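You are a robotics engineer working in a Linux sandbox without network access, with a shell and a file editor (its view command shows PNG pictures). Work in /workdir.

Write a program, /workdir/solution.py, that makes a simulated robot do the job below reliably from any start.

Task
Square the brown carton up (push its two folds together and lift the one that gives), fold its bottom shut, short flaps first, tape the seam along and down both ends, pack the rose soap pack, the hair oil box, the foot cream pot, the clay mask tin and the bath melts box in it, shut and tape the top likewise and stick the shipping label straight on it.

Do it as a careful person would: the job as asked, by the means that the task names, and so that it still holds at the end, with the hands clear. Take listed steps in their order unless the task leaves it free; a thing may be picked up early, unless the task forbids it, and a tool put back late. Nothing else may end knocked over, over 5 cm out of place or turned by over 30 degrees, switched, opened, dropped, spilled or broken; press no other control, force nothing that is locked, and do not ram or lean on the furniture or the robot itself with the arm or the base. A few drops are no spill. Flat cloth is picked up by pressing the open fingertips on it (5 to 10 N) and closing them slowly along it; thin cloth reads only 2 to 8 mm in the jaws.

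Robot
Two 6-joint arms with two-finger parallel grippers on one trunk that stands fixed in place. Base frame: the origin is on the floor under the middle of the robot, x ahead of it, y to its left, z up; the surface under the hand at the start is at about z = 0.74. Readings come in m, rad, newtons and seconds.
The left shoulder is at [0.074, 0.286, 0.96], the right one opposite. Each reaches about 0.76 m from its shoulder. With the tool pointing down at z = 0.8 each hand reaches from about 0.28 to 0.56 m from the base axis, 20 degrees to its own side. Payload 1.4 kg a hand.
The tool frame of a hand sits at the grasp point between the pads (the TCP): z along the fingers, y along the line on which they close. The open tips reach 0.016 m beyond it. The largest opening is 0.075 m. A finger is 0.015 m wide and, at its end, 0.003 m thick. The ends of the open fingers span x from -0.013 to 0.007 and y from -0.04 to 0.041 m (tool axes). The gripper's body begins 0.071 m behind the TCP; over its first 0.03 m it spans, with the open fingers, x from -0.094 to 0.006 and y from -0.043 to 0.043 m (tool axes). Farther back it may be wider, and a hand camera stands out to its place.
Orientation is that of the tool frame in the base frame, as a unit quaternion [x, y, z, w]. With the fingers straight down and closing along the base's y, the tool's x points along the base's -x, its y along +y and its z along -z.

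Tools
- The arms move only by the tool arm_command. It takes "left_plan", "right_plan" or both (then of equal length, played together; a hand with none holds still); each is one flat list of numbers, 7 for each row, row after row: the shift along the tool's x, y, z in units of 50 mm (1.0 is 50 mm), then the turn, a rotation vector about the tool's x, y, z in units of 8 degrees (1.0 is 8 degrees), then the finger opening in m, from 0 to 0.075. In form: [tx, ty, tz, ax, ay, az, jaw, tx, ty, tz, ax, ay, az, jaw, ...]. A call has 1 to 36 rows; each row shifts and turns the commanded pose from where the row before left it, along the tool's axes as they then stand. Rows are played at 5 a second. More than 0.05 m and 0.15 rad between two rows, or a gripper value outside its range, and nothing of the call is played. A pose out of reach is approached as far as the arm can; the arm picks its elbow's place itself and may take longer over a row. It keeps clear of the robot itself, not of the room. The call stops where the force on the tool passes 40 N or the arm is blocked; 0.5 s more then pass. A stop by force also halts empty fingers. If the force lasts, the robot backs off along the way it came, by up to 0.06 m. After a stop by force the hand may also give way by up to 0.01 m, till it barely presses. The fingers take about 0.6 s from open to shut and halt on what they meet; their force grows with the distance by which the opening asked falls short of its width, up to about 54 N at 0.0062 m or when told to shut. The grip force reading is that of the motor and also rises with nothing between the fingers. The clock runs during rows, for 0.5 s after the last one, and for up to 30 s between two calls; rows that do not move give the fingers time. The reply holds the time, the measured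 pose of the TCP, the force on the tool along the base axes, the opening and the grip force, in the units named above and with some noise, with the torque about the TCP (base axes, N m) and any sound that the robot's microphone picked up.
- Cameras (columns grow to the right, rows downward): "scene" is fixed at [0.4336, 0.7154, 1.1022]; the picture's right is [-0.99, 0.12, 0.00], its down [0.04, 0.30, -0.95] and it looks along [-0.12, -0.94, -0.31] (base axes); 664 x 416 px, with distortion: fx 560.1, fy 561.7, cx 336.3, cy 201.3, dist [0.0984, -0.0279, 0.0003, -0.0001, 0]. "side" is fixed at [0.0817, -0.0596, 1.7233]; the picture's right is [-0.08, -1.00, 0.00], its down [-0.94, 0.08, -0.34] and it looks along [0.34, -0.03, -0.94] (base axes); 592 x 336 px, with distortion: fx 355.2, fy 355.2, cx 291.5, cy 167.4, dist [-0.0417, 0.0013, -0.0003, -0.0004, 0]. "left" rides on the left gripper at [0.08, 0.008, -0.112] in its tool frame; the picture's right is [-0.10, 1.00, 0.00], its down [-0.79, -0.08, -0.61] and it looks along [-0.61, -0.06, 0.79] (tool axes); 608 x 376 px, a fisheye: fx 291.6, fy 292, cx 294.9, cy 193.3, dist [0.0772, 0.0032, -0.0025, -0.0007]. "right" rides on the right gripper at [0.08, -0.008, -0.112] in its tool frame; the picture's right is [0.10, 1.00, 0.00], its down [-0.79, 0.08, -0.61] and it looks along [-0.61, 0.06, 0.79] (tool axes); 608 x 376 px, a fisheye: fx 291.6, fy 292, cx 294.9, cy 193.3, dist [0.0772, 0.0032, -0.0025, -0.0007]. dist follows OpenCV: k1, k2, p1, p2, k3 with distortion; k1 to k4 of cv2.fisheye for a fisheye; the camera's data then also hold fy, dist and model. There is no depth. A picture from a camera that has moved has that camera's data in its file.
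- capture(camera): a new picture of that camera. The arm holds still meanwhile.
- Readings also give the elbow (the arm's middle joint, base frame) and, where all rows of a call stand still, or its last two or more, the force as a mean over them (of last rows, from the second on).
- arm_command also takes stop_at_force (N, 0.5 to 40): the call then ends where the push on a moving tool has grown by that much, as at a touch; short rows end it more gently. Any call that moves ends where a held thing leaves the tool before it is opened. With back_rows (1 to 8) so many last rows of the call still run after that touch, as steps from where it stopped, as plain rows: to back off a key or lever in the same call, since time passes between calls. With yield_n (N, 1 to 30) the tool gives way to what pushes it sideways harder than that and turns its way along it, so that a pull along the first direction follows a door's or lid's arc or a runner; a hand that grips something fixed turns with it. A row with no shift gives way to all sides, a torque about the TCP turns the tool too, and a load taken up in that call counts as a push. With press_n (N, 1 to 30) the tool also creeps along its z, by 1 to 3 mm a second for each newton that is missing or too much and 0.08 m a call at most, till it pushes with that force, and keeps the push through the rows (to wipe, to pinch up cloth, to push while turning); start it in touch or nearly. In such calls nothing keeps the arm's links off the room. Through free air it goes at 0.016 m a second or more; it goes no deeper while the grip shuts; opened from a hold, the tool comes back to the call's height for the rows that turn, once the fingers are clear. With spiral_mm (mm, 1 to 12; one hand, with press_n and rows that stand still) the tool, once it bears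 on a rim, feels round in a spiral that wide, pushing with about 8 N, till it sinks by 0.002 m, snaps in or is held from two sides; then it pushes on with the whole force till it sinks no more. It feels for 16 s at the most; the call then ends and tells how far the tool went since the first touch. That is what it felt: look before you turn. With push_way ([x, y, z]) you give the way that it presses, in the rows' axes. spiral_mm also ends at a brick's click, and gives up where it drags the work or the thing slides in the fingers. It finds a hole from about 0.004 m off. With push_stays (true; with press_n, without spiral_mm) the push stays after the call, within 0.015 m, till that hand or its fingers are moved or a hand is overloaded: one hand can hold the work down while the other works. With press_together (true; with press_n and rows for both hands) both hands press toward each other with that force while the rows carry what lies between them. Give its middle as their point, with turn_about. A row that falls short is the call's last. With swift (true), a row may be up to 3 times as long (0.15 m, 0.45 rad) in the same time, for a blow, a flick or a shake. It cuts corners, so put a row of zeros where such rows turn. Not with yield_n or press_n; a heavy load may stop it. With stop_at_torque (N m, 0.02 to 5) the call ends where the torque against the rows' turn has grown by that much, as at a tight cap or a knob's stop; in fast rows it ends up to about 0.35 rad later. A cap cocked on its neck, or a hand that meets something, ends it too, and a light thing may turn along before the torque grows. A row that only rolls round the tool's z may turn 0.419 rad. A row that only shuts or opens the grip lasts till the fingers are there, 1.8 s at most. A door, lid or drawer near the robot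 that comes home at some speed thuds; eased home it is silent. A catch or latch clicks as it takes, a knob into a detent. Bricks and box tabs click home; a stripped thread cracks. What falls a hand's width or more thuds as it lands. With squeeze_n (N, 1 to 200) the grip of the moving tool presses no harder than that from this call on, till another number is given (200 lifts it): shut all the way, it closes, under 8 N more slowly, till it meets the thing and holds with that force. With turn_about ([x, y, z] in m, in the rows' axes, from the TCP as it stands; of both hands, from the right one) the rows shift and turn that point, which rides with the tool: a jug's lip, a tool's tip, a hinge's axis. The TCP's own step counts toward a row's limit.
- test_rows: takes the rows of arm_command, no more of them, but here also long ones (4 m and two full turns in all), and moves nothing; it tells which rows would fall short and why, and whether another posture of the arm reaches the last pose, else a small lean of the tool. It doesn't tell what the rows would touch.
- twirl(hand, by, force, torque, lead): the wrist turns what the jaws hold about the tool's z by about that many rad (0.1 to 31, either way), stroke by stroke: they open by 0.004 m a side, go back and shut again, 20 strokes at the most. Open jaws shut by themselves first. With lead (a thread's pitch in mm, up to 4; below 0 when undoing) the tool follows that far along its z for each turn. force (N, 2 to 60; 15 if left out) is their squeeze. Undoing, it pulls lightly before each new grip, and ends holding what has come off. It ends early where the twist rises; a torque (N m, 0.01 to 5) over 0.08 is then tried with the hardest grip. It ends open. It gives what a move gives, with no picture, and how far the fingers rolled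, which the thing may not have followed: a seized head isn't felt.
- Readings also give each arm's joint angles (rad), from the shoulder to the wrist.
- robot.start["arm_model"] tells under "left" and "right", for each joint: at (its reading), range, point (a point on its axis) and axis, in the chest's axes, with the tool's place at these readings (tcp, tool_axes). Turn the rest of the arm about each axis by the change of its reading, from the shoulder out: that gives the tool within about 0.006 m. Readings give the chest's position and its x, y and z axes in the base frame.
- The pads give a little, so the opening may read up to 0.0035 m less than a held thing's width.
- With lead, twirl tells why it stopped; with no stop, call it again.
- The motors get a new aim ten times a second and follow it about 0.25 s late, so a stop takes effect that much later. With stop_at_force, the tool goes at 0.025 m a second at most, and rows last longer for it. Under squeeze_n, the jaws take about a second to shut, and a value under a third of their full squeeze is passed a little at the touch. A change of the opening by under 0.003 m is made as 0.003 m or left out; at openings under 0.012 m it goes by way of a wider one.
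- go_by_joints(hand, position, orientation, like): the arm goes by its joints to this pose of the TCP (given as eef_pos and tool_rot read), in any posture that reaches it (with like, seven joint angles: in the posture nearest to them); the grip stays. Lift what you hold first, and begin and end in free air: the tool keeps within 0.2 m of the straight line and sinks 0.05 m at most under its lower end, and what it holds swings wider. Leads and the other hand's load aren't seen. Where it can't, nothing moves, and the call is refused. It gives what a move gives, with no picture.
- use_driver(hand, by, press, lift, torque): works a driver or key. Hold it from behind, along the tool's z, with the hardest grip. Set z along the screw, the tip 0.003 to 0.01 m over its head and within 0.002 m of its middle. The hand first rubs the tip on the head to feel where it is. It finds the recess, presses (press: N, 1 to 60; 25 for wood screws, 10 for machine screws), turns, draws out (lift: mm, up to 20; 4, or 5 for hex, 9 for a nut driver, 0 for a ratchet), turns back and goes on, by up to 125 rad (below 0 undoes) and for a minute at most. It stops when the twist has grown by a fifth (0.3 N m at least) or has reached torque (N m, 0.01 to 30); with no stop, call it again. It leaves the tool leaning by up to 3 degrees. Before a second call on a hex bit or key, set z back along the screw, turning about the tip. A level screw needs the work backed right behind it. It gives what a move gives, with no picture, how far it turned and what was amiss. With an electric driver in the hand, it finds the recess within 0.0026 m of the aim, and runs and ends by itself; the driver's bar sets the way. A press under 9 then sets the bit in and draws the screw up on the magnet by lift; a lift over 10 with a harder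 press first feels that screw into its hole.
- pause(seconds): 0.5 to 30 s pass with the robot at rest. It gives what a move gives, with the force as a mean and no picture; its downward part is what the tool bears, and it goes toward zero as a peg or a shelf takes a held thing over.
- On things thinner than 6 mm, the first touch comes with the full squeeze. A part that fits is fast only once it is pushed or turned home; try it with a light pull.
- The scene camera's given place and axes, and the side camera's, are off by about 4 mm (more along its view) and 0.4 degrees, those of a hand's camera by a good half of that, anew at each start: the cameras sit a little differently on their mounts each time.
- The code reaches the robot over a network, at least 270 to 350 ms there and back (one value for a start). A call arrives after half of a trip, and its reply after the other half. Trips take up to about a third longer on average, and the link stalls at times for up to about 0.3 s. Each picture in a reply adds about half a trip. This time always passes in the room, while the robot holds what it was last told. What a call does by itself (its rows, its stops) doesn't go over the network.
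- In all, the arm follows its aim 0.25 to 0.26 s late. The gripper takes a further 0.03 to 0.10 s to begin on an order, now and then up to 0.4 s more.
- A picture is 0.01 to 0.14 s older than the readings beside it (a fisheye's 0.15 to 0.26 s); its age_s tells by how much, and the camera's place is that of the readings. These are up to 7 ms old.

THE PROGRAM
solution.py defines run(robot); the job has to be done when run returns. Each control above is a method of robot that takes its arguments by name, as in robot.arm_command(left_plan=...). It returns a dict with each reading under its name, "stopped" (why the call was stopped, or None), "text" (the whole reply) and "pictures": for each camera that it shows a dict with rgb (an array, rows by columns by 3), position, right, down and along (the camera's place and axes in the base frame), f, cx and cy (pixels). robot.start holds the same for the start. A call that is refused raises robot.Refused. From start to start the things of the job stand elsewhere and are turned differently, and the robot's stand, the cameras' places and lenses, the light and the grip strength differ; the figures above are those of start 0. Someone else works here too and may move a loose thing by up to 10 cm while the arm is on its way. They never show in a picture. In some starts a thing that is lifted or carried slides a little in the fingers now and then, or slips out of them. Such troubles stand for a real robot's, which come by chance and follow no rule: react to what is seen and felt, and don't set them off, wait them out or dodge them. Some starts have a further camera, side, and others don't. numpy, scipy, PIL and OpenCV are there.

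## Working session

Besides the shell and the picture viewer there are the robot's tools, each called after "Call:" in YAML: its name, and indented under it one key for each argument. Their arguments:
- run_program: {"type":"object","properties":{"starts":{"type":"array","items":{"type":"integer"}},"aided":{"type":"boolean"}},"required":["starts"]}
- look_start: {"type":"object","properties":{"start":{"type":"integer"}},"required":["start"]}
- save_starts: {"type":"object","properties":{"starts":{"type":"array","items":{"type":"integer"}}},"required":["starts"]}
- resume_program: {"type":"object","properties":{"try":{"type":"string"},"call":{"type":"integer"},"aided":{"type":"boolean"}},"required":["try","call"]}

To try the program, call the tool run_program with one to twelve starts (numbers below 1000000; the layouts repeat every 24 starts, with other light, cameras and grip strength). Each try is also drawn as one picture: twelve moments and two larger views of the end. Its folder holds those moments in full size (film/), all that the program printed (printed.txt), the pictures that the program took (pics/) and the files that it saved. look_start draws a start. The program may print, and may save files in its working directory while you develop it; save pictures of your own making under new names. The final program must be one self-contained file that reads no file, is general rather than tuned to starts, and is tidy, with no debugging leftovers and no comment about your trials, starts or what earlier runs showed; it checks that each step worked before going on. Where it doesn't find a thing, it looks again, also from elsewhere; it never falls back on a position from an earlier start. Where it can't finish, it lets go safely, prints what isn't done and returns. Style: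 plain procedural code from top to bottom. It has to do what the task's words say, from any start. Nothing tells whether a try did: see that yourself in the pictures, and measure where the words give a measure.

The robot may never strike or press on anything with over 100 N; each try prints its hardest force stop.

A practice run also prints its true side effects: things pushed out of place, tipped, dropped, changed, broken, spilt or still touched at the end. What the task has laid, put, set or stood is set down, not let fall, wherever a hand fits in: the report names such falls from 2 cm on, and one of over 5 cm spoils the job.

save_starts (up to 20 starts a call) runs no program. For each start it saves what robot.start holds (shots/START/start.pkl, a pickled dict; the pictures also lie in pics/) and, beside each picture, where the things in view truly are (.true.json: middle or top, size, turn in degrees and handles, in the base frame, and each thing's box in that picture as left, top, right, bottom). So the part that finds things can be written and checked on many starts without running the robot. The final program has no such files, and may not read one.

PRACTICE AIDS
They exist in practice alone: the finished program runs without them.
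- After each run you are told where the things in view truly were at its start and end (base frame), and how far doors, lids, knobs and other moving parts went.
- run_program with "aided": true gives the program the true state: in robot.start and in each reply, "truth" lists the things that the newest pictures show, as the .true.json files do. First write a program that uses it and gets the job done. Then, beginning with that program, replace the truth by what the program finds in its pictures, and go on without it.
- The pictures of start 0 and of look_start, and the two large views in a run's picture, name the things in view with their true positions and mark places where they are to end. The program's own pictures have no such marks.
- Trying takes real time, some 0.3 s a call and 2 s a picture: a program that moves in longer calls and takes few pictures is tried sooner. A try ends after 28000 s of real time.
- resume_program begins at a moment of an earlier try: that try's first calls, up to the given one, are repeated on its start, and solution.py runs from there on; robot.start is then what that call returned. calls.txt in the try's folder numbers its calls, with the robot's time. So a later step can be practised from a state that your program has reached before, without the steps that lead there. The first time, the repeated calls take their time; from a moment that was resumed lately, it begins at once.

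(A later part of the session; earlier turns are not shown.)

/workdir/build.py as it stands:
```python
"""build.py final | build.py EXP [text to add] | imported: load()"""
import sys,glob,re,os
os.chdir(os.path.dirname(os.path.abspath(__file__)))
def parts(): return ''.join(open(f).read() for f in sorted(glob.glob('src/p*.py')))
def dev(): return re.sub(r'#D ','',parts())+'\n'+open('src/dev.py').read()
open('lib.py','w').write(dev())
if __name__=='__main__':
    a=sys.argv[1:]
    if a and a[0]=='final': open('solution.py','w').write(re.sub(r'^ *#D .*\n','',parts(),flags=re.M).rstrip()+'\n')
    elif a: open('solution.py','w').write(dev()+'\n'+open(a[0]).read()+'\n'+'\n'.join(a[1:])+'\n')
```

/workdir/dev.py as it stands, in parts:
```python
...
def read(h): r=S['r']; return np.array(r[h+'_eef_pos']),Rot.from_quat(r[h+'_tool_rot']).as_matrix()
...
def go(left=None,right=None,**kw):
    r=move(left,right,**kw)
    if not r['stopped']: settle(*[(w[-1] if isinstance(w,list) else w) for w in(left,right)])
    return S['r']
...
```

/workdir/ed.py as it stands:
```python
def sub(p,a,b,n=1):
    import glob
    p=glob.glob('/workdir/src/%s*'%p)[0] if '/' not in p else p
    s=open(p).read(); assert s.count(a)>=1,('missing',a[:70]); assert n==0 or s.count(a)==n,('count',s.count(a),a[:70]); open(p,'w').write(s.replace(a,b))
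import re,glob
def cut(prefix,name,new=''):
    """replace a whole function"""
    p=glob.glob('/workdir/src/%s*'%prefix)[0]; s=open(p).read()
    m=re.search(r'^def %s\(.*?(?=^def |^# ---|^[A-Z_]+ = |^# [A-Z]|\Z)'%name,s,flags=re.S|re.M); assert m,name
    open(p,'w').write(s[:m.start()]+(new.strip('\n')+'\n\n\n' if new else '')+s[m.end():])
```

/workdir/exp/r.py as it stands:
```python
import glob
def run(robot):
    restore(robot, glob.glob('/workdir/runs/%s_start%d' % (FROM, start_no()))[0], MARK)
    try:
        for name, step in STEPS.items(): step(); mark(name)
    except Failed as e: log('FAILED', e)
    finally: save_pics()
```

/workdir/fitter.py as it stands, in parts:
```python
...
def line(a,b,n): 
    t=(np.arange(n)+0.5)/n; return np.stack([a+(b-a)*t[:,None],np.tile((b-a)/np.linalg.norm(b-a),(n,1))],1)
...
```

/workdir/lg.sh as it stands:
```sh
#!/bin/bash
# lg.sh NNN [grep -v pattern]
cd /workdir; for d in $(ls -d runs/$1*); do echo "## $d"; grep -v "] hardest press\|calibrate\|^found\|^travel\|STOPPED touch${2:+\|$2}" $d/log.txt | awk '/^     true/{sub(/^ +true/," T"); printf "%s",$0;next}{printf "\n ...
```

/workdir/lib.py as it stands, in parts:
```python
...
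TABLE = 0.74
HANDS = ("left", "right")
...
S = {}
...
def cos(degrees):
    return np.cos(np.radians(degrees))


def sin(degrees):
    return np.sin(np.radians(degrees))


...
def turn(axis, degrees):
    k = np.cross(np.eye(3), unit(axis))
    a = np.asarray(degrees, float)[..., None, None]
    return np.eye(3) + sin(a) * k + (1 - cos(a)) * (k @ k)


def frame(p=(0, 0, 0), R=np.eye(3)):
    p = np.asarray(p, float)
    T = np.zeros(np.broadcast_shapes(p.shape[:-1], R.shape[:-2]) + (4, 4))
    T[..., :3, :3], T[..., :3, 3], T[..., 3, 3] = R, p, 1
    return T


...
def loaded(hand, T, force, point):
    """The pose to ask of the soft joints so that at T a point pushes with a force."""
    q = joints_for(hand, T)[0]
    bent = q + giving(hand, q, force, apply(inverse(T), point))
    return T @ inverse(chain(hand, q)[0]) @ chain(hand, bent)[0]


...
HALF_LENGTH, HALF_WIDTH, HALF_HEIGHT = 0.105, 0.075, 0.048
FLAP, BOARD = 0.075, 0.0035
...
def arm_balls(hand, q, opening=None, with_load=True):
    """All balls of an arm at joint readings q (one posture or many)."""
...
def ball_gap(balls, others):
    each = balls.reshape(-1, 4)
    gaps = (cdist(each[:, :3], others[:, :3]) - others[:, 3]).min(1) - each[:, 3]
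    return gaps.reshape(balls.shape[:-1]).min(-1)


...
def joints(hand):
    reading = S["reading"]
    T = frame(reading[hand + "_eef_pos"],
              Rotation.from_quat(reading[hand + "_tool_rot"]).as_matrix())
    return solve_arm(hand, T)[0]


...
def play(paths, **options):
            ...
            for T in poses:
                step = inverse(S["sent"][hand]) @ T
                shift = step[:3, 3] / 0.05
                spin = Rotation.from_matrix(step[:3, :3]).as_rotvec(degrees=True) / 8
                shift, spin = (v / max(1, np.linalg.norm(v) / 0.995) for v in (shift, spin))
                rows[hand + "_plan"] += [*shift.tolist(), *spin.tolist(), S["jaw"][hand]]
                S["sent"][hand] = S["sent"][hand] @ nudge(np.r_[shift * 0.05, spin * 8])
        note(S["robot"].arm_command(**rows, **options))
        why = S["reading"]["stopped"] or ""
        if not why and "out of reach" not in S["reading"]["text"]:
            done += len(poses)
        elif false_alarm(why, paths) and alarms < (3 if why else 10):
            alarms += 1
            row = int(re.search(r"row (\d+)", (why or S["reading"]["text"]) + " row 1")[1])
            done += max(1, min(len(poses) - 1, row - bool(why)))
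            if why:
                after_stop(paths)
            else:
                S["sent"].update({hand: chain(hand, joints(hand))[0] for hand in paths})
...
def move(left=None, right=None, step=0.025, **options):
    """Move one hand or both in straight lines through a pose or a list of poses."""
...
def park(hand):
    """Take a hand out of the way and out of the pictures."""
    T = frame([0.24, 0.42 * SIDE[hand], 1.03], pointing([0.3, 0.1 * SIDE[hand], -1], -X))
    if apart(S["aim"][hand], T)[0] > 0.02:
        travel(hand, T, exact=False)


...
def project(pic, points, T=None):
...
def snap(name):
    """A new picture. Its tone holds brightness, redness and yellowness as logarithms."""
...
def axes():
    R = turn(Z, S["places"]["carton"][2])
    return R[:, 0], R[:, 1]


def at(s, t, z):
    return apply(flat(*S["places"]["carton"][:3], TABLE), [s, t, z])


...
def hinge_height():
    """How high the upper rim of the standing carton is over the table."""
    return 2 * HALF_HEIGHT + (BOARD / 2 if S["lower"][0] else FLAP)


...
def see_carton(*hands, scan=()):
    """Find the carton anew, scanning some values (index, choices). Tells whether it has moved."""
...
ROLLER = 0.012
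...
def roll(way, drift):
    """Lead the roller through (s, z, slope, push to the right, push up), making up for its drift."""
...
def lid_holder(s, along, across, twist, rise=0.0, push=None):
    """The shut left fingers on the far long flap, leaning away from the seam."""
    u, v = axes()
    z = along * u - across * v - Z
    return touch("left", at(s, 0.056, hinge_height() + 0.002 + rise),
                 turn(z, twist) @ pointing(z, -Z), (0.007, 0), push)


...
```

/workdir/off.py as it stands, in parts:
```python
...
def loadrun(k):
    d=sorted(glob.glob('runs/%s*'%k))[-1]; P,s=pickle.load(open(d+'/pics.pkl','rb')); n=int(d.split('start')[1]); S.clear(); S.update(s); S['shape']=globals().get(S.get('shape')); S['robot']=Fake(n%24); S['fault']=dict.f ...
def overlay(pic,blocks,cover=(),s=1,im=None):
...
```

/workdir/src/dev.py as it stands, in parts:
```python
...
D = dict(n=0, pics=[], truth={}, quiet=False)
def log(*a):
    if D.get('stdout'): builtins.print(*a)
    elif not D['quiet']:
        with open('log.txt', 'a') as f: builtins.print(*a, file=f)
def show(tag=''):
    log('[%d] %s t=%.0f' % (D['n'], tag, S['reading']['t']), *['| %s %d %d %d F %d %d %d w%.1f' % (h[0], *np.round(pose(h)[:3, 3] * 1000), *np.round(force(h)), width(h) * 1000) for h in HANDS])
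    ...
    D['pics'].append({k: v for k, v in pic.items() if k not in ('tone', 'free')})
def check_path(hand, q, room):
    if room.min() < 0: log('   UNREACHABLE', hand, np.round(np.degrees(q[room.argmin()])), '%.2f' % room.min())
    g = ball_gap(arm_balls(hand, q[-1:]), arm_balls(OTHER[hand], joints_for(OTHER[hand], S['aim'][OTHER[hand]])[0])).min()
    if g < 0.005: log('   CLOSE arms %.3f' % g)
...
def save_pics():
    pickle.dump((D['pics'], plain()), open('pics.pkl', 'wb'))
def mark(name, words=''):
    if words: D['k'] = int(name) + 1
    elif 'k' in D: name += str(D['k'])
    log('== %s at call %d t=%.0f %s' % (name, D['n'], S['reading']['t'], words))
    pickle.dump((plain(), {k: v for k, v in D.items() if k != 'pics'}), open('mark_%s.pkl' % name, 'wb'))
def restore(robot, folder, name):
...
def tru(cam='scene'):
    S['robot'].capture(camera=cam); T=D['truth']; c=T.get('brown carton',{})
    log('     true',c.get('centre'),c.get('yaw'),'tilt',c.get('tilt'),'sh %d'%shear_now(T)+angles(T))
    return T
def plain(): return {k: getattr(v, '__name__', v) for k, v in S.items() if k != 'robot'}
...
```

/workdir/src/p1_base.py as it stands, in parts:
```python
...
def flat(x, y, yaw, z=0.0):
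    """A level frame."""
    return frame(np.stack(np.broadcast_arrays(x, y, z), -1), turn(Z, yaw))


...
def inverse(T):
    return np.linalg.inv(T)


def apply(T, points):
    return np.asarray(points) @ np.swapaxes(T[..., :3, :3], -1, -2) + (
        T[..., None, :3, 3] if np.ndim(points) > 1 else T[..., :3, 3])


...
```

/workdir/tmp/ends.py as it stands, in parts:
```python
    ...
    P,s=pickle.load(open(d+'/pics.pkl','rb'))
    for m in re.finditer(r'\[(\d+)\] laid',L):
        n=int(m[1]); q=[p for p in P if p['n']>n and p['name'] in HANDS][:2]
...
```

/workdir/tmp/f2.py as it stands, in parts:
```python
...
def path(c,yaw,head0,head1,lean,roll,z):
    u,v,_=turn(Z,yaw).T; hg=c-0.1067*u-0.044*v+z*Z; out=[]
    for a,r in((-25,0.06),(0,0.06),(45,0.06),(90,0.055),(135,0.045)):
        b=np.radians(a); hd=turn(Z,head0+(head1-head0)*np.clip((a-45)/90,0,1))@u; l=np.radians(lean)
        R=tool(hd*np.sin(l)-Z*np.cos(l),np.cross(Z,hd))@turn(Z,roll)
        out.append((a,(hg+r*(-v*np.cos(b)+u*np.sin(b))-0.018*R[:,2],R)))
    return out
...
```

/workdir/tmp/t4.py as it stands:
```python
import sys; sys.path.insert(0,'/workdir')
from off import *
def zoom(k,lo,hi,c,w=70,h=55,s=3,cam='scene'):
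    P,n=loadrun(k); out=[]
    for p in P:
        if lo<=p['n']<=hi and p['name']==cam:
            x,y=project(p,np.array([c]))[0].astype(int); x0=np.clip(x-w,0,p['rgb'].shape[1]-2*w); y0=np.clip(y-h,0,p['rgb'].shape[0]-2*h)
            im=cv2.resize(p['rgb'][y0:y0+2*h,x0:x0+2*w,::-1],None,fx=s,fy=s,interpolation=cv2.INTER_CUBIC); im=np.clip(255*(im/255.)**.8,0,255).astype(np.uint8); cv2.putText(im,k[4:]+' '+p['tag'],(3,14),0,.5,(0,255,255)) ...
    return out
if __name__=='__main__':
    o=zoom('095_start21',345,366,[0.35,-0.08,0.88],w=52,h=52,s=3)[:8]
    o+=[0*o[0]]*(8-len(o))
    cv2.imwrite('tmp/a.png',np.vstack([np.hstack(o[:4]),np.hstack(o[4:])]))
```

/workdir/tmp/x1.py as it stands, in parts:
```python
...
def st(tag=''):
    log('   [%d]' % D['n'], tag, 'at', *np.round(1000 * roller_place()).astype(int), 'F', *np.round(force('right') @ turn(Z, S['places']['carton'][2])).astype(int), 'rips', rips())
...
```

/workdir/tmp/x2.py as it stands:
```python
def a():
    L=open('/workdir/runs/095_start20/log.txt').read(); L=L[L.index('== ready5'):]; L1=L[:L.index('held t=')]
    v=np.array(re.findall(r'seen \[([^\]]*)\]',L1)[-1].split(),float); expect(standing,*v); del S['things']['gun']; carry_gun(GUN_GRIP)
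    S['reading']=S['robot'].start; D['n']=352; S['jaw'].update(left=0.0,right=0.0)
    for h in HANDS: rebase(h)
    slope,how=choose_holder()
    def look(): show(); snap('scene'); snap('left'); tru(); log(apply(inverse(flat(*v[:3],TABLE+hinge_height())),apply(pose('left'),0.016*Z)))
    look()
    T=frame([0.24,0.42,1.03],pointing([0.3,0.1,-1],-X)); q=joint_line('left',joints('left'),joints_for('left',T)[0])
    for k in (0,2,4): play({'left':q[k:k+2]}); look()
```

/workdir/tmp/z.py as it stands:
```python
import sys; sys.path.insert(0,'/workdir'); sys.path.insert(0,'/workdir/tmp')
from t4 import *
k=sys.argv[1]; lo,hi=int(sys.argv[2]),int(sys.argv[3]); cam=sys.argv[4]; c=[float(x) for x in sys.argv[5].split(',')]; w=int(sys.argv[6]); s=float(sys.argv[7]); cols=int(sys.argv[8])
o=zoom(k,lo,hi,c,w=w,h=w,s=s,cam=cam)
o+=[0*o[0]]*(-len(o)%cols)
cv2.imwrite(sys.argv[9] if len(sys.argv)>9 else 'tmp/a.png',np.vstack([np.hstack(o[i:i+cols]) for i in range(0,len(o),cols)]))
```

```bash
cd /workdir; cat >> tmp/x1.py <<'EOF'
YAW=[0]
def roller_at(s, z, slope, push=(0, 0)):
    u, v = axes()
    R = turn(Z, YAW[0]) @ np.c_[cos(slope) * u - sin(slope) * Z, cos(slope) * Z + sin(slope) * u, -v]
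    point = at(s, 0, hinge_height() + 0.002 + z)
    return loaded("right", frame(point, R) @ S["gun grip"], push[0] * u + push[1] * Z, point)
def down2(plan):
    slope, how, drift = S['x']; side = HALF_LENGTH + BOARD + ROLLER
    roll([(-0.098, ROLLER, slope, 0, -7)], drift); st(); drift[0] = 0
    roll([(-side - 0.006, 0.012, slope, 0, 0), (-side - 0.006, -0.012, slope, 0, 0)], drift); st()
    for z, push, yaw, sl in plan:
        YAW[0] = yaw
        move(left=lid_holder(*how, 0, -22 * Z - 0.6 * push * axes()[0]))
        roll([(-side, z, sl, push, 0)], drift); st('z %d p %d yaw %d sl %d' % (1000 * z, push, yaw, sl))
    snap('scene')
    move(left=lid_holder(*how, 0, -22 * Z))
    roll([(-side - 0.012, z, sl, 0, 0)], drift); st(); snap('scene')
    for d, z in ((0.03, -0.05), (0.04, -0.03), (0.05, -0.01), (0.06, 0.0)):
        roll([(-side - d, z, sl, 0, 0)], drift); st(); snap('scene')
EOF
python3 build.py exp/r.py "FROM='097';MARK='held5';STEPS=dict(a=lambda:down2([(-.013,3,-3,33),(-.014,7,-3,33),(-.025,8,-3,33),(-.038,8,-3,33),(-.05,8,-3,33),(-.05,8,-3,24),(-.062,8,-3,24),(-.075,8,-3,24)]))" "$(cat tmp/x1.py)"
```

```text
(no output)
```

Call:
resume_program:
  try: "097_start21"
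  call: 324
  aided: true

```text
start 21: the program ran to its end; ended at 690 s after 33 calls; force stops 0; side effects: order carton back bottom is still touched; order gun is still touched; picture: runs/101_start21/film.png
truly, at the start (base frame, m): brown carton middle [0.425, -0.055, 0.742], turned -90.0 degrees; rose soap pack middle [0.282, 0.244, 0.754], turned -91.0 degrees; brown carton inside top [0.383, -0.055, 0.818], turned -90.0 degrees; hair oil box middle [0.371, 0.323, 0.757], turned -178.0 degrees; foot cream pot middle [0.379, 0.224, 0.759], turned 116.0 degrees; clay mask tin middle [0.375, 0.123, 0.754], turned 92.0 degrees; bath melts box middle [0.611, 0.04, 0.758], turned -162.0 degrees; shipping label middle [0.54, 0.215, 0.815], turned -90.0 degrees; brown carton left bottom flap middle [0.343, -0.025, 0.748], turned to 0.0 degrees (shut 90.0, open 0.0); brown carton front bottom flap middle [0.339, -0.055, 0.742], turned to 0.0 degrees (shut 90.0, open 0.0); purple face cloth middle [0.352, 0.485, 0.768], its own corners [[0.375, 0.597, 0.743], [0.41, 0.48, 0.745], [0.318, 0.37, 0.743], [0.416, 0.502, 0.786]], 21% lying open; brown carton back bottom flap middle [0.339, -0.205, 0.751], turned to 0.0 degrees (shut 90.0, open 0.0); brown carton left wall middle [0.425, -0.025, 0.748], turned to 2.0 degrees (shut 90.0, open 0.0); brown carton right bottom flap middle [0.343, -0.235, 0.744], turned to -0.0 degrees (shut 90.0, open 0.0); brown carton back wall middle [0.425, -0.205, 0.751], turned to 178.0 degrees (shut 90.0, open 0.0); brown carton left top flap middle [0.507, -0.025, 0.748], turned to 0.0 degrees (shut 90.0, open 0.0)
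truly, at the end (base frame, m): brown carton middle [0.3, -0.209, 0.863], turned -52.0 degrees; rose soap pack middle [0.282, 0.244, 0.754], turned -91.0 degrees; brown carton inside top [0.361, -0.162, 0.905], turned -52.0 degrees; hair oil box middle [0.371, 0.323, 0.757], turned -178.0 degrees; foot cream pot middle [0.379, 0.224, 0.759], turned 116.0 degrees; clay mask tin middle [0.374, 0.126, 0.754], turned 91.0 degrees; bath melts box middle [0.611, 0.04, 0.758], turned -162.0 degrees; shipping label middle [0.54, 0.215, 0.815], turned -90.0 degrees; brown carton left bottom flap middle [0.319, -0.111, 0.908], turned to 90.0 degrees (shut 90.0, open 0.0); brown carton back bottom flap middle [0.395, -0.143, 0.911], turned to 90.3 degrees (shut 90.0, open 0.0); teal tape gun middle [0.204, 0.075, 1.018], turned -55.0 degrees; brown carton back wall middle [0.425, -0.12, 0.863], turned to 92.6 degrees (shut 90.0, open 0.0); brown carton left wall middle [0.297, -0.08, 0.863], turned to 87.4 degrees (shut 90.0, open 0.0); brown carton front bottom flap middle [0.33, -0.186, 0.911], turned to 90.2 degrees (shut 90.0, open 0.0); brown carton right bottom flap middle [0.406, -0.218, 0.908], turned to 90.0 degrees (shut 90.0, open 0.0); brown carton left top flap middle [0.297, -0.08, 0.781], turned to -0.0 degrees (shut 90.0, open 0.0)
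truly, parts that move: brown carton left bottom flap turns from 90 (shut) to 0 (open) degrees: 0 at the start, 0 to 90 on the way, 90 at the end; brown carton front bottom flap turns from 90 (shut) to 0 (open) degrees: 0 at the start, 0 to 90.3 on the way, 90.2 at the end; brown carton back bottom flap turns from 90 (shut) to 0 (open) degrees: 0 at the start, 0 to 90.3 on the way, 90.3 at the end; brown carton left wall turns from 90 (shut) to 0 (open) degrees: 2 at the start, 2 to 87.5 on the way, 87.4 at the end; brown carton right bottom flap turns from 90 (shut) to 0 (open) degrees: -0 at the start, -0 to 90 on the way, 90 at the end; brown carton back wall turns from 90 (shut) to 0 (open) degrees: 178 at the start, 92.6 to 178 on the way, 92.6 at the end; brown carton left top flap turns from 90 (shut) to 0 (open) degrees: 0 at the start, 0 to 0 on the way, -0 at the end; brown carton right wall turns from 90 (shut) to 0 (open) degrees: 87.4 at the start, 87.4 to 87.4 on the way, 87.4 at the end
```

```bash
cd /workdir; ./lg.sh 101; python3 tmp/z.py 101_start21 324 452 scene 0.31,-0.07,0.88 50 3 6
```

```text
## runs/101_start21

 [325] at -100 3 11 F 4 -1 3 rips 10
 [326] roll -126 12 at -139 9 2 drift 6 -6 4 F 4 -1 -5 rips 10
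 [328] at -123 -2 -10 F 1 0 -2 rips 10
 [330] z -13 p 3 yaw -3 sl 33 at -117 1 -10 F 1 -2 -4 rips 10
 [332] z -14 p 7 yaw -3 sl 33 at -115 -2 -13 F -5 -1 -2 rips 10
 [334] z -25 p 8 yaw -3 sl 33 at -113 0 -24 F -7 0 -3 rips 11
 [336] z -38 p 8 yaw -3 sl 33 at -113 1 -36 F -7 -1 -2 rips 11
 [338] z -50 p 8 yaw -3 sl 33 at -113 1 -48 F -7 0 -2 rips 11
 [340] roll -120 -50 at -115 -1 -58 drift 7 -8 4 F -3 -1 -4 rips 11
 [340] z -50 p 8 yaw -3 sl 24 at -115 -1 -58 F -3 -1 -4 rips 11
 [342] z -62 p 8 yaw -3 sl 24 at -115 0 -63 F -8 -1 -2 rips 11
 [344] z -75 p 8 yaw -3 sl 24 at -115 0 -74 F -7 -1 -2 rips 11
 [347] at -128 -1 -74 F 3 -2 -3 rips 11
 [350] at -151 1 -53 F -1 2 -7 rips 11
 [352] at -161 1 -32 F 0 0 -6 rips 11
 [354] at -172 0 -11 F 0 0 -6 rips 11
 CLOSE arms 0.003
 [356] at -180 0 2 F 5 -1 -5 rips 11
== a5 at call 357 t=689 
```

View /workdir/tmp/a.png

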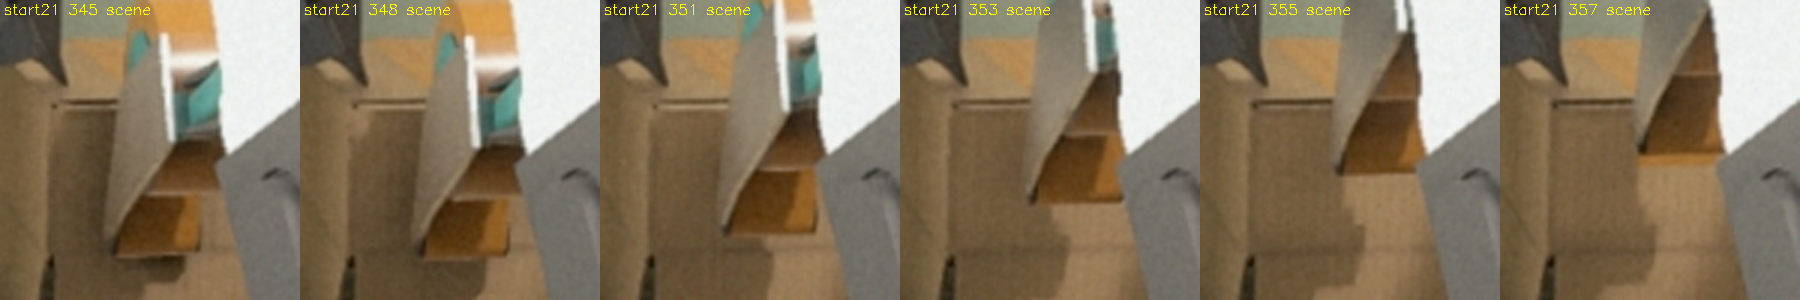

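```bash
cd /workdir; python3 - <<'EOF'
from ed import sub
sub('p3_','''        why = S["reading"]["stopped"] or ""
        if not why and "out''','''        why = S["reading"]["stopped"] or ""
        #D keep_move(paths, done)
        if not why and "out''')
s=open('src/dev.py').read()
s=s.replace("def check_path","""def keep_move(paths, done):
    for h, p in paths.items(): D.setdefault('moves', []).append((D['n'], h, np.array(p[:done + 35]), S['trim'][h].copy(), joints(h), S['weight'][h], D.get('want')))
def check_path""").replace("    pickle.dump((D['pics'], plain()), open('pics.pkl', 'wb'))","    pickle.dump((D['pics'], plain()), open('pics.pkl', 'wb')); pickle.dump(D.get('moves'), open('moves.pkl', 'wb'))").replace("if k != 'pics'}","if k not in ('pics', 'moves')}")
open('src/dev.py','w').write(s)
EOF
grep -n "STIFFNESS" src/p1_base.py | head -2
cat >> tmp/x1.py <<'EOF'
def down3(plan, hold=14):
    slope, how, drift = S['x']; side = HALF_LENGTH + BOARD + ROLLER
    move(left=lid_holder(*how, 0, -hold * Z)); show('held'); tru()
    see_carton('left')
    roll([(-0.098, ROLLER, slope, 0, -7)], drift); st(); drift[0] = 0
    roll([(-side - 0.006, 0.012, slope, 0, 0), (-side - 0.006, -0.012, slope, 0, 0)], drift); st()
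    for z, push, sl in plan:
        move(left=lid_holder(*how, 0, -hold * Z - 0.6 * push * axes()[0]))
        roll([(-side, z, sl, push, 0)], drift); st('z %d p %d sl %d' % (1000 * z, push, sl)); snap('scene')
        log('     true', (1000 * apply(inverse(flat(*S['places']['carton'][:3])), D['truth']['brown carton left wall']['centre'])).round(), '%.3f' % ball_gap(arm_balls('left', joints('left')), arm_balls('right', joints('right'))))
        if 'snap' in ''.join(S['heard']): break
    move(left=lid_holder(*how, 0, -hold * Z))
    roll([(-side - 0.012, z, 33, 0, 0)], drift); st(); snap('scene')
    move(left=lid_holder(*how, 0.04)); park('left')
    for d, z in ((0.03, -0.03), (0.045, -0.01), (0.055, 0.01), (0.06, 0.025), (0.06, 0.04), (0.06, 0.055), (0.06, 0.07)):
        go('right', roller_at(-side - d, z, 33)); st()
    snap('scene'); tru()
EOF
python3 build.py exp/r.py "FROM='097';MARK='held5';STEPS=dict(a=lambda:down3([(-.013,2,33),(-.025,2,33),(-.035,3,33),(-.045,4,33),(-.055,5,33),(-.055,5,40),(-.052,5,46),(-.05,5,52),(-.048,5,58)]))" "$(cat tmp/x1.py)"
```

```text
131:STIFFNESS = np.array([250, 280, 200, 16, 14.5, 8])
222:    return np.cross(axes, apply(T, point)[..., None, :] - places) @ force / STIFFNESS
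```

Call:
resume_program:
  try: "097_start21"
  call: 324
  aided: true

```text
start 21: the program ran to its end; ended at 714 s after 53 calls; force stops 0; side effects: order gun is still touched; picture: runs/102_start21/film.png
truly, at the start (base frame, m): brown carton middle [0.425, -0.055, 0.742], turned -90.0 degrees; rose soap pack middle [0.282, 0.244, 0.754], turned -91.0 degrees; brown carton inside top [0.383, -0.055, 0.818], turned -90.0 degrees; hair oil box middle [0.371, 0.323, 0.757], turned -178.0 degrees; foot cream pot middle [0.379, 0.224, 0.759], turned 116.0 degrees; clay mask tin middle [0.375, 0.123, 0.754], turned 92.0 degrees; bath melts box middle [0.611, 0.04, 0.758], turned -162.0 degrees; shipping label middle [0.54, 0.215, 0.815], turned -90.0 degrees; brown carton left bottom flap middle [0.343, -0.025, 0.748], turned to 0.0 degrees (shut 90.0, open 0.0); brown carton front bottom flap middle [0.339, -0.055, 0.742], turned to 0.0 degrees (shut 90.0, open 0.0); purple face cloth middle [0.352, 0.485, 0.768], its own corners [[0.375, 0.597, 0.743], [0.41, 0.48, 0.745], [0.318, 0.37, 0.743], [0.416, 0.502, 0.786]], 21% lying open; brown carton back bottom flap middle [0.339, -0.205, 0.751], turned to 0.0 degrees (shut 90.0, open 0.0); brown carton left wall middle [0.425, -0.025, 0.748], turned to 2.0 degrees (shut 90.0, open 0.0); brown carton right bottom flap middle [0.343, -0.235, 0.744], turned to -0.0 degrees (shut 90.0, open 0.0); brown carton back wall middle [0.425, -0.205, 0.751], turned to 178.0 degrees (shut 90.0, open 0.0); brown carton left top flap middle [0.507, -0.025, 0.748], turned to 0.0 degrees (shut 90.0, open 0.0)
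truly, at the end (base frame, m): brown carton middle [0.306, -0.203, 0.864], turned -51.0 degrees; rose soap pack middle [0.282, 0.244, 0.754], turned -91.0 degrees; brown carton inside top [0.366, -0.156, 0.906], turned -51.0 degrees; hair oil box middle [0.371, 0.323, 0.757], turned -178.0 degrees; foot cream pot middle [0.379, 0.224, 0.759], turned 116.0 degrees; clay mask tin middle [0.374, 0.126, 0.754], turned 91.0 degrees; bath melts box middle [0.611, 0.04, 0.758], turned -162.0 degrees; shipping label middle [0.54, 0.215, 0.815], turned -90.0 degrees; teal tape gun middle [0.213, 0.042, 0.997], turned -50.0 degrees; brown carton left wall middle [0.302, -0.074, 0.864], turned to 87.4 degrees (shut 90.0, open 0.0); brown carton left bottom flap middle [0.324, -0.105, 0.908], turned to 90.0 degrees (shut 90.0, open 0.0); purple face cloth middle [0.352, 0.485, 0.768], its own corners [[0.375, 0.597, 0.743], [0.41, 0.48, 0.745], [0.318, 0.37, 0.743], [0.416, 0.502, 0.786]], 21% lying open; brown carton left top flap middle [0.302, -0.074, 0.782], turned to -0.0 degrees (shut 90.0, open 0.0); brown carton front bottom flap middle [0.336, -0.18, 0.912], turned to 90.2 degrees (shut 90.0, open 0.0); brown carton back bottom flap middle [0.4, -0.137, 0.912], turned to 90.3 degrees (shut 90.0, open 0.0); brown carton back wall middle [0.43, -0.113, 0.864], turned to 92.6 degrees (shut 90.0, open 0.0)
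truly, parts that move: brown carton left bottom flap turns from 90 (shut) to 0 (open) degrees: 0 at the start, 0 to 90 on the way, 90 at the end; brown carton front bottom flap turns from 90 (shut) to 0 (open) degrees: 0 at the start, 0 to 90.3 on the way, 90.2 at the end; brown carton back bottom flap turns from 90 (shut) to 0 (open) degrees: 0 at the start, 0 to 90.3 on the way, 90.3 at the end; brown carton left wall turns from 90 (shut) to 0 (open) degrees: 2 at the start, 2 to 87.4 on the way, 87.4 at the end; brown carton right bottom flap turns from 90 (shut) to 0 (open) degrees: -0 at the start, -0 to 90 on the way, 90 at the end; brown carton back wall turns from 90 (shut) to 0 (open) degrees: 178 at the start, 92.6 to 178 on the way, 92.6 at the end; brown carton left top flap turns from 90 (shut) to 0 (open) degrees: 0 at the start, 0 to 0 on the way, -0 at the end; brown carton back top flap turns from 90 (shut) to 0 (open) degrees: -1.4 at the start, -1.4 to -1.4 on the way, -1.4 at the end
```

```bash
cd /workdir; ./lg.sh 102; python3 tmp/z.py 102_start21 335 452 scene 0.31,-0.07,0.88 50 2.5 6
```

```text
## runs/102_start21

[325] held t=650 | l 374 -68 923 F -1 5 22 w0.0 | r 240 26 1054 F 0 -2 4 w21.8 T [0.299, -0.208, 0.863] -52.0 tilt 90 sh 87
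 seen [ 0.366 -0.151 -54.507 88.828 89.738 86.687 88.542 87.379] 0.33 err 4 14 yaw -2.5 sh 87
 searched [ 0.363 -0.149 -50.839 90.128 90.822 86.687 91.938 86.721] 0.47 err 2 16 yaw 1.2 sh 87
 [330] roll -98 12 at -130 12 -13 drift -1 -5 -2 F 1 0 -4 rips 11
 [330] at -130 12 -13 F 1 0 -4 rips 11
 [331] roll -126 12 at -137 5 2 drift 6 -8 4 F 4 -2 -5 rips 11
 [335] at -124 -2 -13 F 3 -2 -4 rips 11
 [337] z -13 p 2 sl 33 at -111 -4 -6 F 0 0 -4 rips 11 T [-96. -9. 863.] 0.035
 [340] z -25 p 2 sl 33 at -110 -3 -21 F 0 -1 -2 rips 11 T [-96. -9. 863.] 0.032
 [343] z -35 p 3 sl 33 at -109 -1 -33 F -3 -1 -2 rips 11 T [-96. -9. 863.] 0.032
 [346] z -45 p 4 sl 33 at -108 0 -43 F -4 -1 -2 rips 11 T [-96. -9. 863.] 0.033
 [349] z -55 p 5 sl 33 at -108 0 -52 F -3 0 -1 rips 12 T [-96. -9. 863.] 0.034
 [352] z -55 p 5 sl 40 at -106 4 -52 F -6 2 -4 rips 12 T [-96. -9. 863.] 0.025
 [355] z -52 p 5 sl 46 at -106 2 -51 F -8 3 -4 rips 12 T [-96. -9. 863.] 0.024
 [358] heard: snap
 [358] z -50 p 5 sl 52 at -107 2 -50 F -7 1 -2 rips 12 T [-95. -8. 863.] 0.023
 [361] roll -132 -50 at -133 -1 -66 drift 7 -6 -1 F 3 -2 -3 rips 12
 [362] roll -132 -50 at -135 1 -61 drift 9 -7 5 F 0 -1 -6 rips 12
 [363] at -134 1 -55 F 1 1 -6 rips 12
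 [369] at -155 4 -33 F 3 0 -4 rips 12
 [370] right hand out of reach, approached as far as the arm can: row 1 (row 1: the arm would meet the robot's body; short by 0.025 m and 0.0 rad)
 [370] at -155 4 -33 F 3 -1 -5 rips 12
 [371] right hand out of reach, approached as far as the arm can: row 1 (row 1: the arm would meet the robot's body; short by 0.029 m and 0.07 rad)
 [371] at -155 4 -32 F 2 0 -4 rips 12
 [372] right hand out of reach, approached as far as the arm can: row 1 (row 1: the arm would meet the robot's body; short by 0.027 m and 0.052 rad)
 [372] at -155 5 -32 F 3 -1 -4 rips 12
 [373] right hand out of reach, approached as far as the arm can: row 1 (row 1: the arm would meet the robot's body; short by 0.027 m and 0.052 rad)
 [373] at -155 5 -32 F 2 1 -4 rips 12
 [374] right hand out of reach, approached as far as the arm can: row 1 (row 1: the arm would meet the robot's body; short by 0.029 m and 0.052 rad)
 [374] at -155 5 -32 F 1 0 -4 rips 12
 [375] right hand out of reach, approached as far as the arm can: row 1 (row 1: the arm would meet the robot's body; short by 0.028 m and 0.052 rad)
 [375] at -155 5 -32 F 2 0 -4 rips 12 T [0.306, -0.203, 0.864] -51.0 tilt 90 sh 87
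== a5 at call 377 t=713 
```

View /workdir/tmp/a.png

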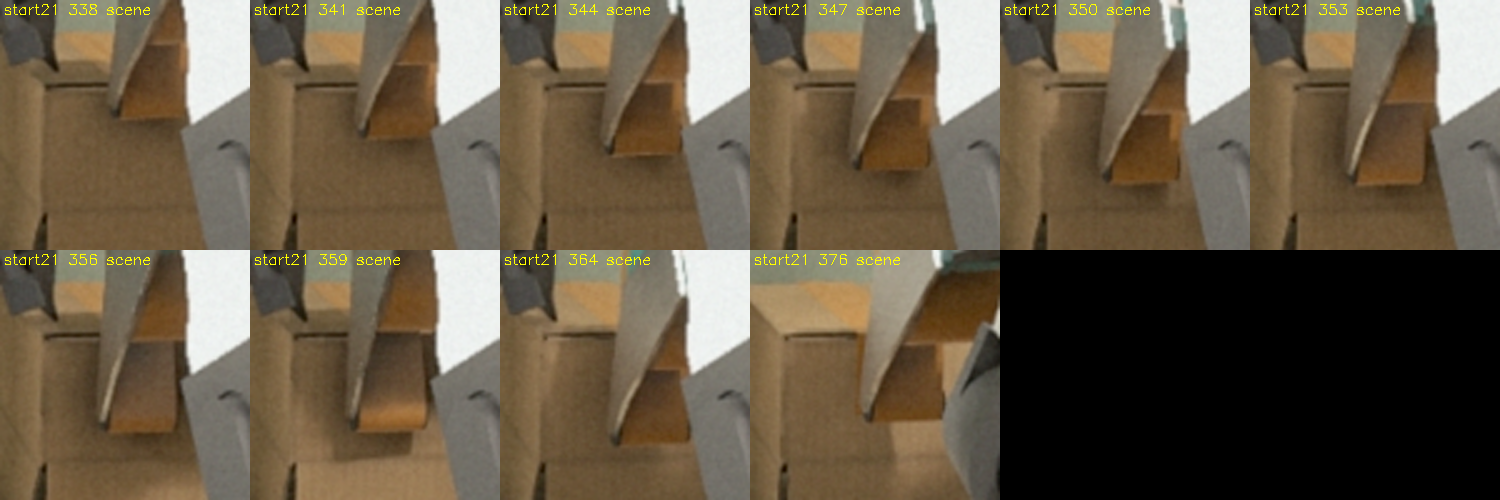

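```bash
cd /workdir; for s in 7 21 16; do echo "# $s"; awk '/== ready15/,/laid|TROUBLE/' runs/095_start$s/log.txt | grep "heard\|roll\|half\|held\|down\|STOP" | cut -c1-130 | head -9; done; cat > tmp/ends2.py <<'EOF'
import sys; sys.path.insert(0,'/workdir'); sys.path.insert(0,'/workdir/tmp')
from off import *
import re
out=[]
for k in sys.argv[1:]:
    P,n=loadrun(k); d=sorted(glob.glob('runs/%s*'%k))[-1]; L=open(d+'/log.txt').read()
    for j,m in enumerate(re.finditer(r'\[(\d+)\] laid',L)):
        n=int(m[1]); q=[p for p in P if p['n']>n and p['name'] in HANDS][:2]
        v=np.array(re.findall(r'(?:seen|searched) \[([^\]]*)\]',L[m.end():])[0].split(),float); H=0.171 if j==0 else 0.098
        for p,side in zip(q,(-1,1)):
            t,z=np.meshgrid(np.arange(-0.09,0.09,0.0008),np.arange(0.012,-0.11,-0.0008))
            W=apply(flat(*v[:3],TABLE+H),np.stack([0*t+side*0.1085,t,z],-1).reshape(-1,3)); xy=project(p,W).reshape(*t.shape,2).astype(np.float32)
            im=cv2.remap(p['rgb'][:,:,::-1].copy(),xy[...,0],xy[...,1],cv2.INTER_CUBIC); im=np.clip(im*(150/np.median(im[...,2])),0,255).astype(np.uint8)
            for zz in range(0,100,10): y=int((12+zz)/0.8); cv2.line(im,(60,y),(70+5*(zz%50==0),y),(255,255,0))
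            cv2.putText(im,k[4:]+' '+p['tag'],(3,12),0,.4,(0,255,255)); out.append(cv2.resize(im,None,fx=1.6,fy=1.6))
out+=[0*out[0]]*(-len(out)%4)
cv2.imwrite('tmp/a.png',np.vstack([np.hstack(out[i:i+4]) for i in range(0,len(out),4)]))
EOF
python3 tmp/ends2.py 095_start16 095_start7 095_start13
```

```text
# 7
   [790] heard: snap, rip
   [799] roll 96 12 at 110 1 10 drift -3 -6 -1 F 5 2 -1 rips 19
   [800] roll 70 12 at 87 2 12 drift -9 -7 -1 F 2 1 3 rips 20
[801] half t=1434 | l 382 -156 842 F 0 0 18 w50.3 | r 437 -232 1051 F 3 -1 4 w21.8
   [805] roll 5 12 at -7 3 12 drift 0 -9 -1 F 3 3 5 rips 24
   [812] roll -90 12 at -84 -10 12 drift -2 0 -1 F 3 -1 6 rips 28
[818] held t=1468 | l 439 -116 838 F 2 4 24 w0.0 | r 305 -36 982 F 0 -2 4 w21.8
   [820] roll -125 14 at -138 7 5 drift 5 -5 4 F 2 -1 -4 rips 29
   [834] heard: snap, rip
# 21
   [748] heard: snap, rip
   [757] roll 96 12 at 109 1 13 drift -6 -7 -3 F 4 1 -1 rips 15
   [759] heard: snap
[759] half t=1412 | l 348 -97 836 F -6 8 25 w49.6 | r 409 -192 1048 F 3 0 3 w21.8
   [763] roll 5 12 at -4 1 11 drift 2 -9 -3 F 1 1 6 rips 15
[775] held t=1447 | l 424 -103 838 F 0 9 28 w0.0 | r 293 15 980 F 0 -1 4 w21.8
   [777] roll -125 14 at -135 7 7 drift 5 -3 2 F 3 -2 -3 rips 15
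   [783] roll -120 -8 at -108 1 7 drift 7 -3 -6 F -9 -2 4 rips 15
   [785] roll -120 -22 at -100 2 5 drift 7 -4 -12 F -14 -1 8 rips 15
# 16
   [798] roll 108 12 at 98 -5 11 drift 6 -1 -3 F 4 2 -3 rips 20
[802] half t=1457 | l 366 -124 844 F 0 -1 17 w49.8 | r 417 -213 1050 F 3 0 4 w21.8
[818] held t=1490 | l 434 -121 842 F -2 9 27 w0.0 | r 294 8 988 F 0 -2 1 w21.8
   [819] roll -102 12 at -119 9 5 drift 6 -4 -3 F 3 -2 -5 rips 30
[831] down t=1507 | l 434 -121 840 F 0 5 26 w0.0 | r 284 28 917 F -5 6 -2 w21.8
   [834] heard: snap, rip
   [860] heard: snap
```

View /workdir/tmp/a.png

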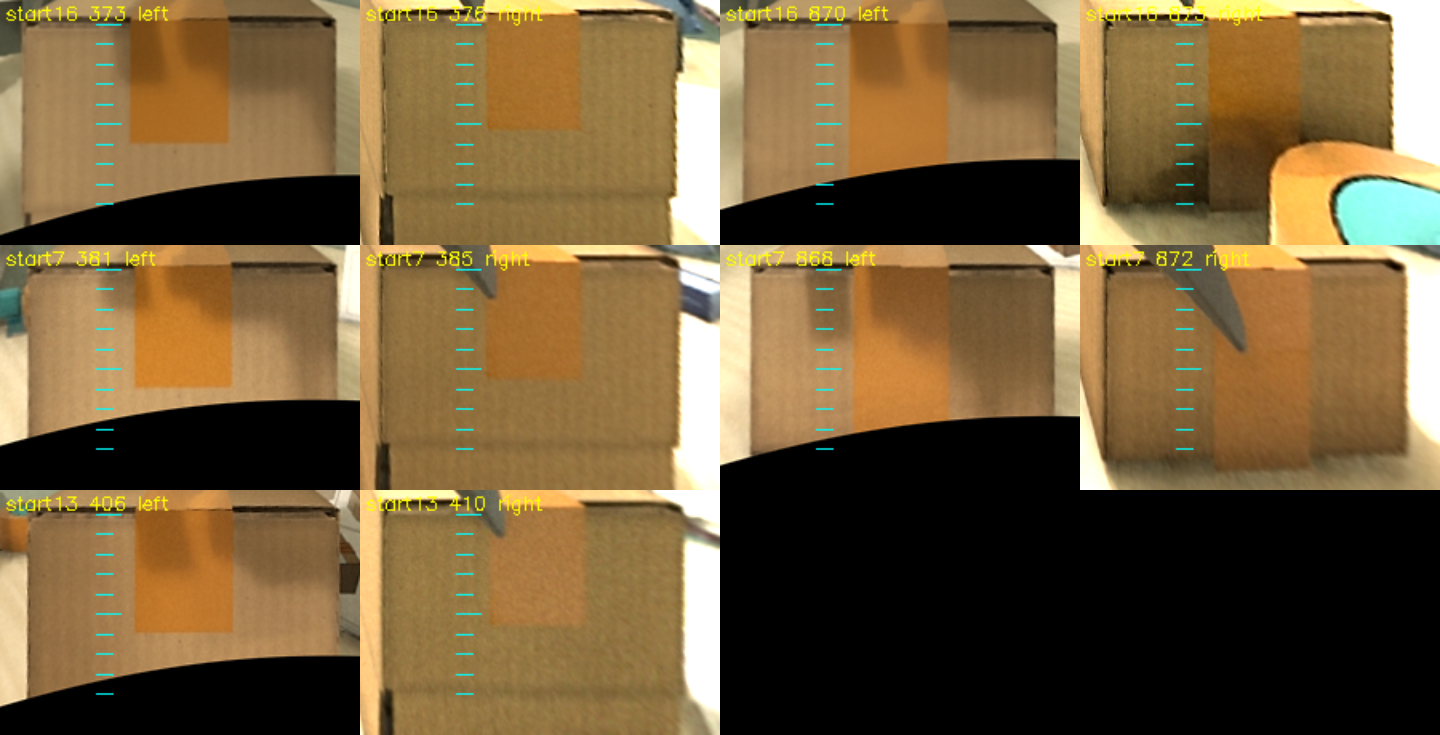

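```bash
cd /workdir; awk '/== 14 at/,/laid|TROUBLE/' runs/095_start21/log.txt | grep -v "hardest\|^travel\|calibrate" | cut -c1-170 | head -32; for s in 16 7; do awk '/== 14 at/,/steep 45/' runs/095_start$s/log.txt | grep -A2 "seen \[\|down t\|half t" | grep -v "^--\|^travel\|roll\|choose\|hold" | cut -c1-170; done
```

```text
== 14 at call 706 t=1327 fold the long top flaps
[711] astride t=1341 | l 342 -88 838 F -8 10 26 w49.4 | r 380 -216 956 F 0 0 0 w0.0
     true [0.471, -0.151, 0.79] -60.0 tilt 90 sh 87 bT=52
   seen [  0.405  -0.191 -60.632  92.89   90.161  93.848  95.02   88.356] 0.48 err -2 0 yaw -0.6 sh 87 bT=52
   searched [  0.405  -0.192 -60.628  92.899  90.082  93.848  95.106  88.802] 0.51 err -2 0 yaw -0.6 sh 87 bT=52
choose right viewing [ 0.  0. 35.] ease 0.031
   seen gun [ 0.608 -0.336 39.057] 0.57 err 137 52 yaw -1.9
choose right taking [0. 0. 0.] ease 0.014
== ready15 at call 720 t=1349 
   seen gun [ 0.61  -0.335 41.221] 0.67 err 139 53 yaw 0.2
   in hand [ 0.001 -0.    -0.001  0.046 -0.747 -1.117] 0.60
   [748] heard: snap, rip
   [757] roll 96 12 at 109 1 13 drift -6 -7 -3 F 4 1 -1 rips 15
   [759] heard: snap
[759] half t=1412 | l 348 -97 836 F -6 8 25 w49.6 | r 409 -192 1048 F 3 0 3 w21.8
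     true [0.478, -0.162, 0.79] -61.0 tilt 90 sh 87 bT=46
     true stz 15 0 12
holder [(0.01, 33), (0.001, 24), (-0.031, 15)]
   [763] roll 5 12 at -4 1 11 drift 2 -9 -3 F 1 1 6 rips 15
   seen [  0.412  -0.198 -61.357  92.64   89.122  93.848  92.695  88.821] 0.70 err 0 4 yaw -0.4 sh 87 bT=41
[775] held t=1447 | l 424 -103 838 F 0 9 28 w0.0 | r 293 15 980 F 0 -1 4 w21.8
   [777] roll -125 14 at -135 7 7 drift 5 -3 2 F 3 -2 -3 rips 15
   [783] roll -120 -8 at -108 1 7 drift 7 -3 -6 F -9 -2 4 rips 15
   [785] roll -120 -22 at -100 2 5 drift 7 -4 -12 F -14 -1 8 rips 15
   [787] roll -120 -36 at -98 5 1 drift 7 -6 -15 F -20 -1 15 rips 15
   [789] roll -120 -50 at -94 5 -2 drift 7 -9 -15 F -22 -2 16 rips 15
[789] down t=1466 | l 429 -112 841 F 2 -3 24 w0.0 | r 287 39 928 F -12 18 16 w21.8
     true [0.484, -0.171, 0.79] -59.0 tilt 90 sh 87 bT=41
     true stz -94 5 -2
[797] steep 45 t=1482 | l 246 420 1034 F 0 -1 0 w0.0 | r 301 18 942 F 0 3 -6 w21.8
     true stz -128 -1 -57 rips 15
[799] steep 55 t=1485 | l 246 420 1034 F 0 -1 -1 w0.0 | r 317 -8 955 F 1 2 -5 w21.8
   seen [  0.407  -0.205 -60.228  91.793  89.573  88.725  90.814  86.382] 0.57 err -1 2 yaw -0.2 sh 88
[802] half t=1457 | l 366 -124 844 F 0 -1 17 w49.8 | r 417 -213 1050 F 3 0 4 w21.8
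     true [0.473, -0.167, 0.79] -61.0 tilt 90 sh 88
     true stz 25 -1 11
   seen [  0.407  -0.209 -61.163  91.673  93.57   88.912  91.802  86.496] 0.83 err 1 -4 yaw -0.2 sh 88
[818] held t=1490 | l 434 -121 842 F -2 9 27 w0.0 | r 294 8 988 F 0 -2 1 w21.8
[831] down t=1507 | l 434 -121 840 F 0 5 26 w0.0 | r 284 28 917 F -5 6 -2 w21.8
     true [0.474, -0.169, 0.79] -61.0 tilt 90 sh 89
     true stz -111 1 -48
   seen [  0.432  -0.234 -57.485  90.869  89.489  89.763  90.961  85.711] 0.61 err -1 0 yaw 0.5 sh 89
[801] half t=1434 | l 382 -156 842 F 0 0 18 w50.3 | r 437 -232 1051 F 3 -1 4 w21.8
     true [0.497, -0.192, 0.79] -58.0 tilt 90 sh 89
     true stz 15 1 12
   seen [  0.432  -0.236 -57.896  90.886  89.036  89.67   91.352  85.534] 0.86 err 0 -3 yaw 0.1 sh 89
[818] held t=1468 | l 439 -116 838 F 2 4 24 w0.0 | r 305 -36 982 F 0 -2 4 w21.8
[834] down t=1488 | l 438 -116 837 F 2 1 22 w0.0 | r 298 -12 923 F -5 8 -1 w21.8
     true [0.497, -0.192, 0.79] -58.0 tilt 90 sh 89
     true stz -113 1 -50
```

```bash
cd /workdir; sed -n 125,218p src/p1_base.py
```

```text
# ---------------------------------------------------------------- kinematics

LINKS = np.array([[0, 0, 0], [0.02, 0, 0], [0, 0, 0.264], [0.245, 0, 0.06],
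                  [0.074, 0, 0], [0, 0, 0]])
LOWEST = np.array([-2.583, -1.536, 0.035, -1.536, 0.035, -2.059])
HIGHEST = np.array([3.019, 2.059, 3.054, 1.536, 3.107, 2.059])
STIFFNESS = np.array([250, 280, 200, 16, 14.5, 8])
FLANGE = frame([0.1663, 0, -0.044], turn(Y, 90))


def arm_base(hand):
    return np.array([0.06, 0.3 * SIDE[hand], 0.96])


def chain(hand, q):
    """Tool pose, joint places and joint axes of the ideal arm."""
    side = SIDE[hand]
    angles = np.degrees(q) - [0, 0, 90, 0, 90, 0]
    p = arm_base(hand) + np.zeros(angles.shape[:-1] + (3,))
    R = turn(Z, 0 * angles[..., 0])
    places, axes = [], []
    for k, axis in enumerate((-side * Z, Y, Y, Y, side * Z, -side * X)):
        p = p + R @ LINKS[k]
        places.append(p)
        axes.append(R @ axis)
        R = R @ turn(axis, angles[..., k])
    return frame(p, R) @ FLANGE, np.stack(places, -2), np.stack(axes, -2)


def solve_arm(hand, T):
    """Joint angles of the ideal arm for a pose, and the stretch to spare."""
    side = SIDE[hand]
    x, z = T[..., :3, 0], T[..., :3, 2]
    wrist = (T @ inverse(FLANGE))[..., :3, 3] - arm_base(hand)
    out = unit(wrist * [1, 1, 0])
    pitch = np.arctan2(-z[..., 2], (z * out).sum(-1))
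    pitch = np.where(pitch < -2, pitch + 2 * np.pi, pitch)
    swing = np.arcsin(np.clip((z * np.cross(Z, out)).sum(-1), -1, 1))
    down = -np.sin(pitch)[..., None] * out - np.cos(pitch)[..., None] * Z
    roll = np.arctan2((np.cross(down, x) * z).sum(-1), (down * x).sum(-1))
    r = (wrist * out).sum(-1) - 0.02 - 0.074 * np.cos(pitch)
    h = wrist[..., 2] + 0.074 * np.sin(pitch)
    upper, fore = 0.264, np.hypot(0.245, 0.06)
    bend = np.arccos(np.clip(
        (r * r + h * h - upper ** 2 - fore ** 2) / (2 * upper * fore), -1, 1))
    shoulder = np.arctan2(r, h) - np.arctan2(
        fore * np.sin(bend), upper + fore * np.cos(bend))
    elbow = bend + np.arctan2(0.06, 0.245)
    q = np.stack([-side * np.arctan2(out[..., 1], out[..., 0]), shoulder, elbow,
                  pitch - shoulder - elbow + np.pi / 2, np.pi / 2 + side * swing,
                  -side * roll], -1)
    return q, upper + fore - np.hypot(r, h)


def joint_error(hand, q, fault):
    """How far the joints truly are from their readings: offset, sag and play."""
    T, places, axes = chain(hand, q)
    lumps = np.concatenate([(places[..., 1:4, :] + places[..., 2:5, :]) / 2,
                            places[..., 4:5, :],
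                            apply(T, [[-0.03, 0, -0.09]])], -2)
    weights = 9.81 * np.triu(np.ones((5, 5))) * [1.4, 1.0, 0.45, 0.4, 0.7]
    lever = weights @ lumps - weights.sum(1)[:, None] * places[..., 1:, :]
    torque = (np.cross(Z, lever) * axes[..., 1:, :]).sum(-1)
    error = np.zeros(np.shape(q)) + fault[:6]
    error[..., 1:] += fault[18:23] * torque + fault[23:28] * np.tanh(torque / 0.05)
    return np.radians(error)


def footing(hand, fault):
    """How the arm truly stands. Its readings are about right low in front of it."""
    trusted = frame([0.46, 0.29 * SIDE[hand], 0.78], pointing(-Z, -X))
    q = solve_arm(hand, trusted)[0]
    tool = chain(hand, q + joint_error(hand, q, fault))[0]
    return frame(trusted[:3, 3]) @ nudge(fault[6:12]) @ frame(-tool[:3, 3])


def true_chain(hand, q, fault=None):
    """Where the tool, the joints and the wrist's motor truly are at these readings."""
    fault = S["fault"][hand] if fault is None else fault
    T, places, axes = chain(hand, q + joint_error(hand, q, fault))
    places[..., 5, :] += 0.055 * SIDE[hand] * axes[..., 4, :]
    base = footing(hand, fault)
    return base @ T, apply(base, places)


def joints_for(hand, T):
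    """The readings at which the tool truly has a pose, and the room left (rad)."""
    fault = S["fault"][hand]
    true, spare = solve_arm(hand, inverse(footing(hand, fault)) @ T)
    q = true - joint_error(hand, true, fault)
    low, high = np.minimum(q, true) - LOWEST, HIGHEST - np.maximum(q, true)
    return q, np.minimum(np.minimum(low, high).min(-1), 10 * spare - 0.05)
```

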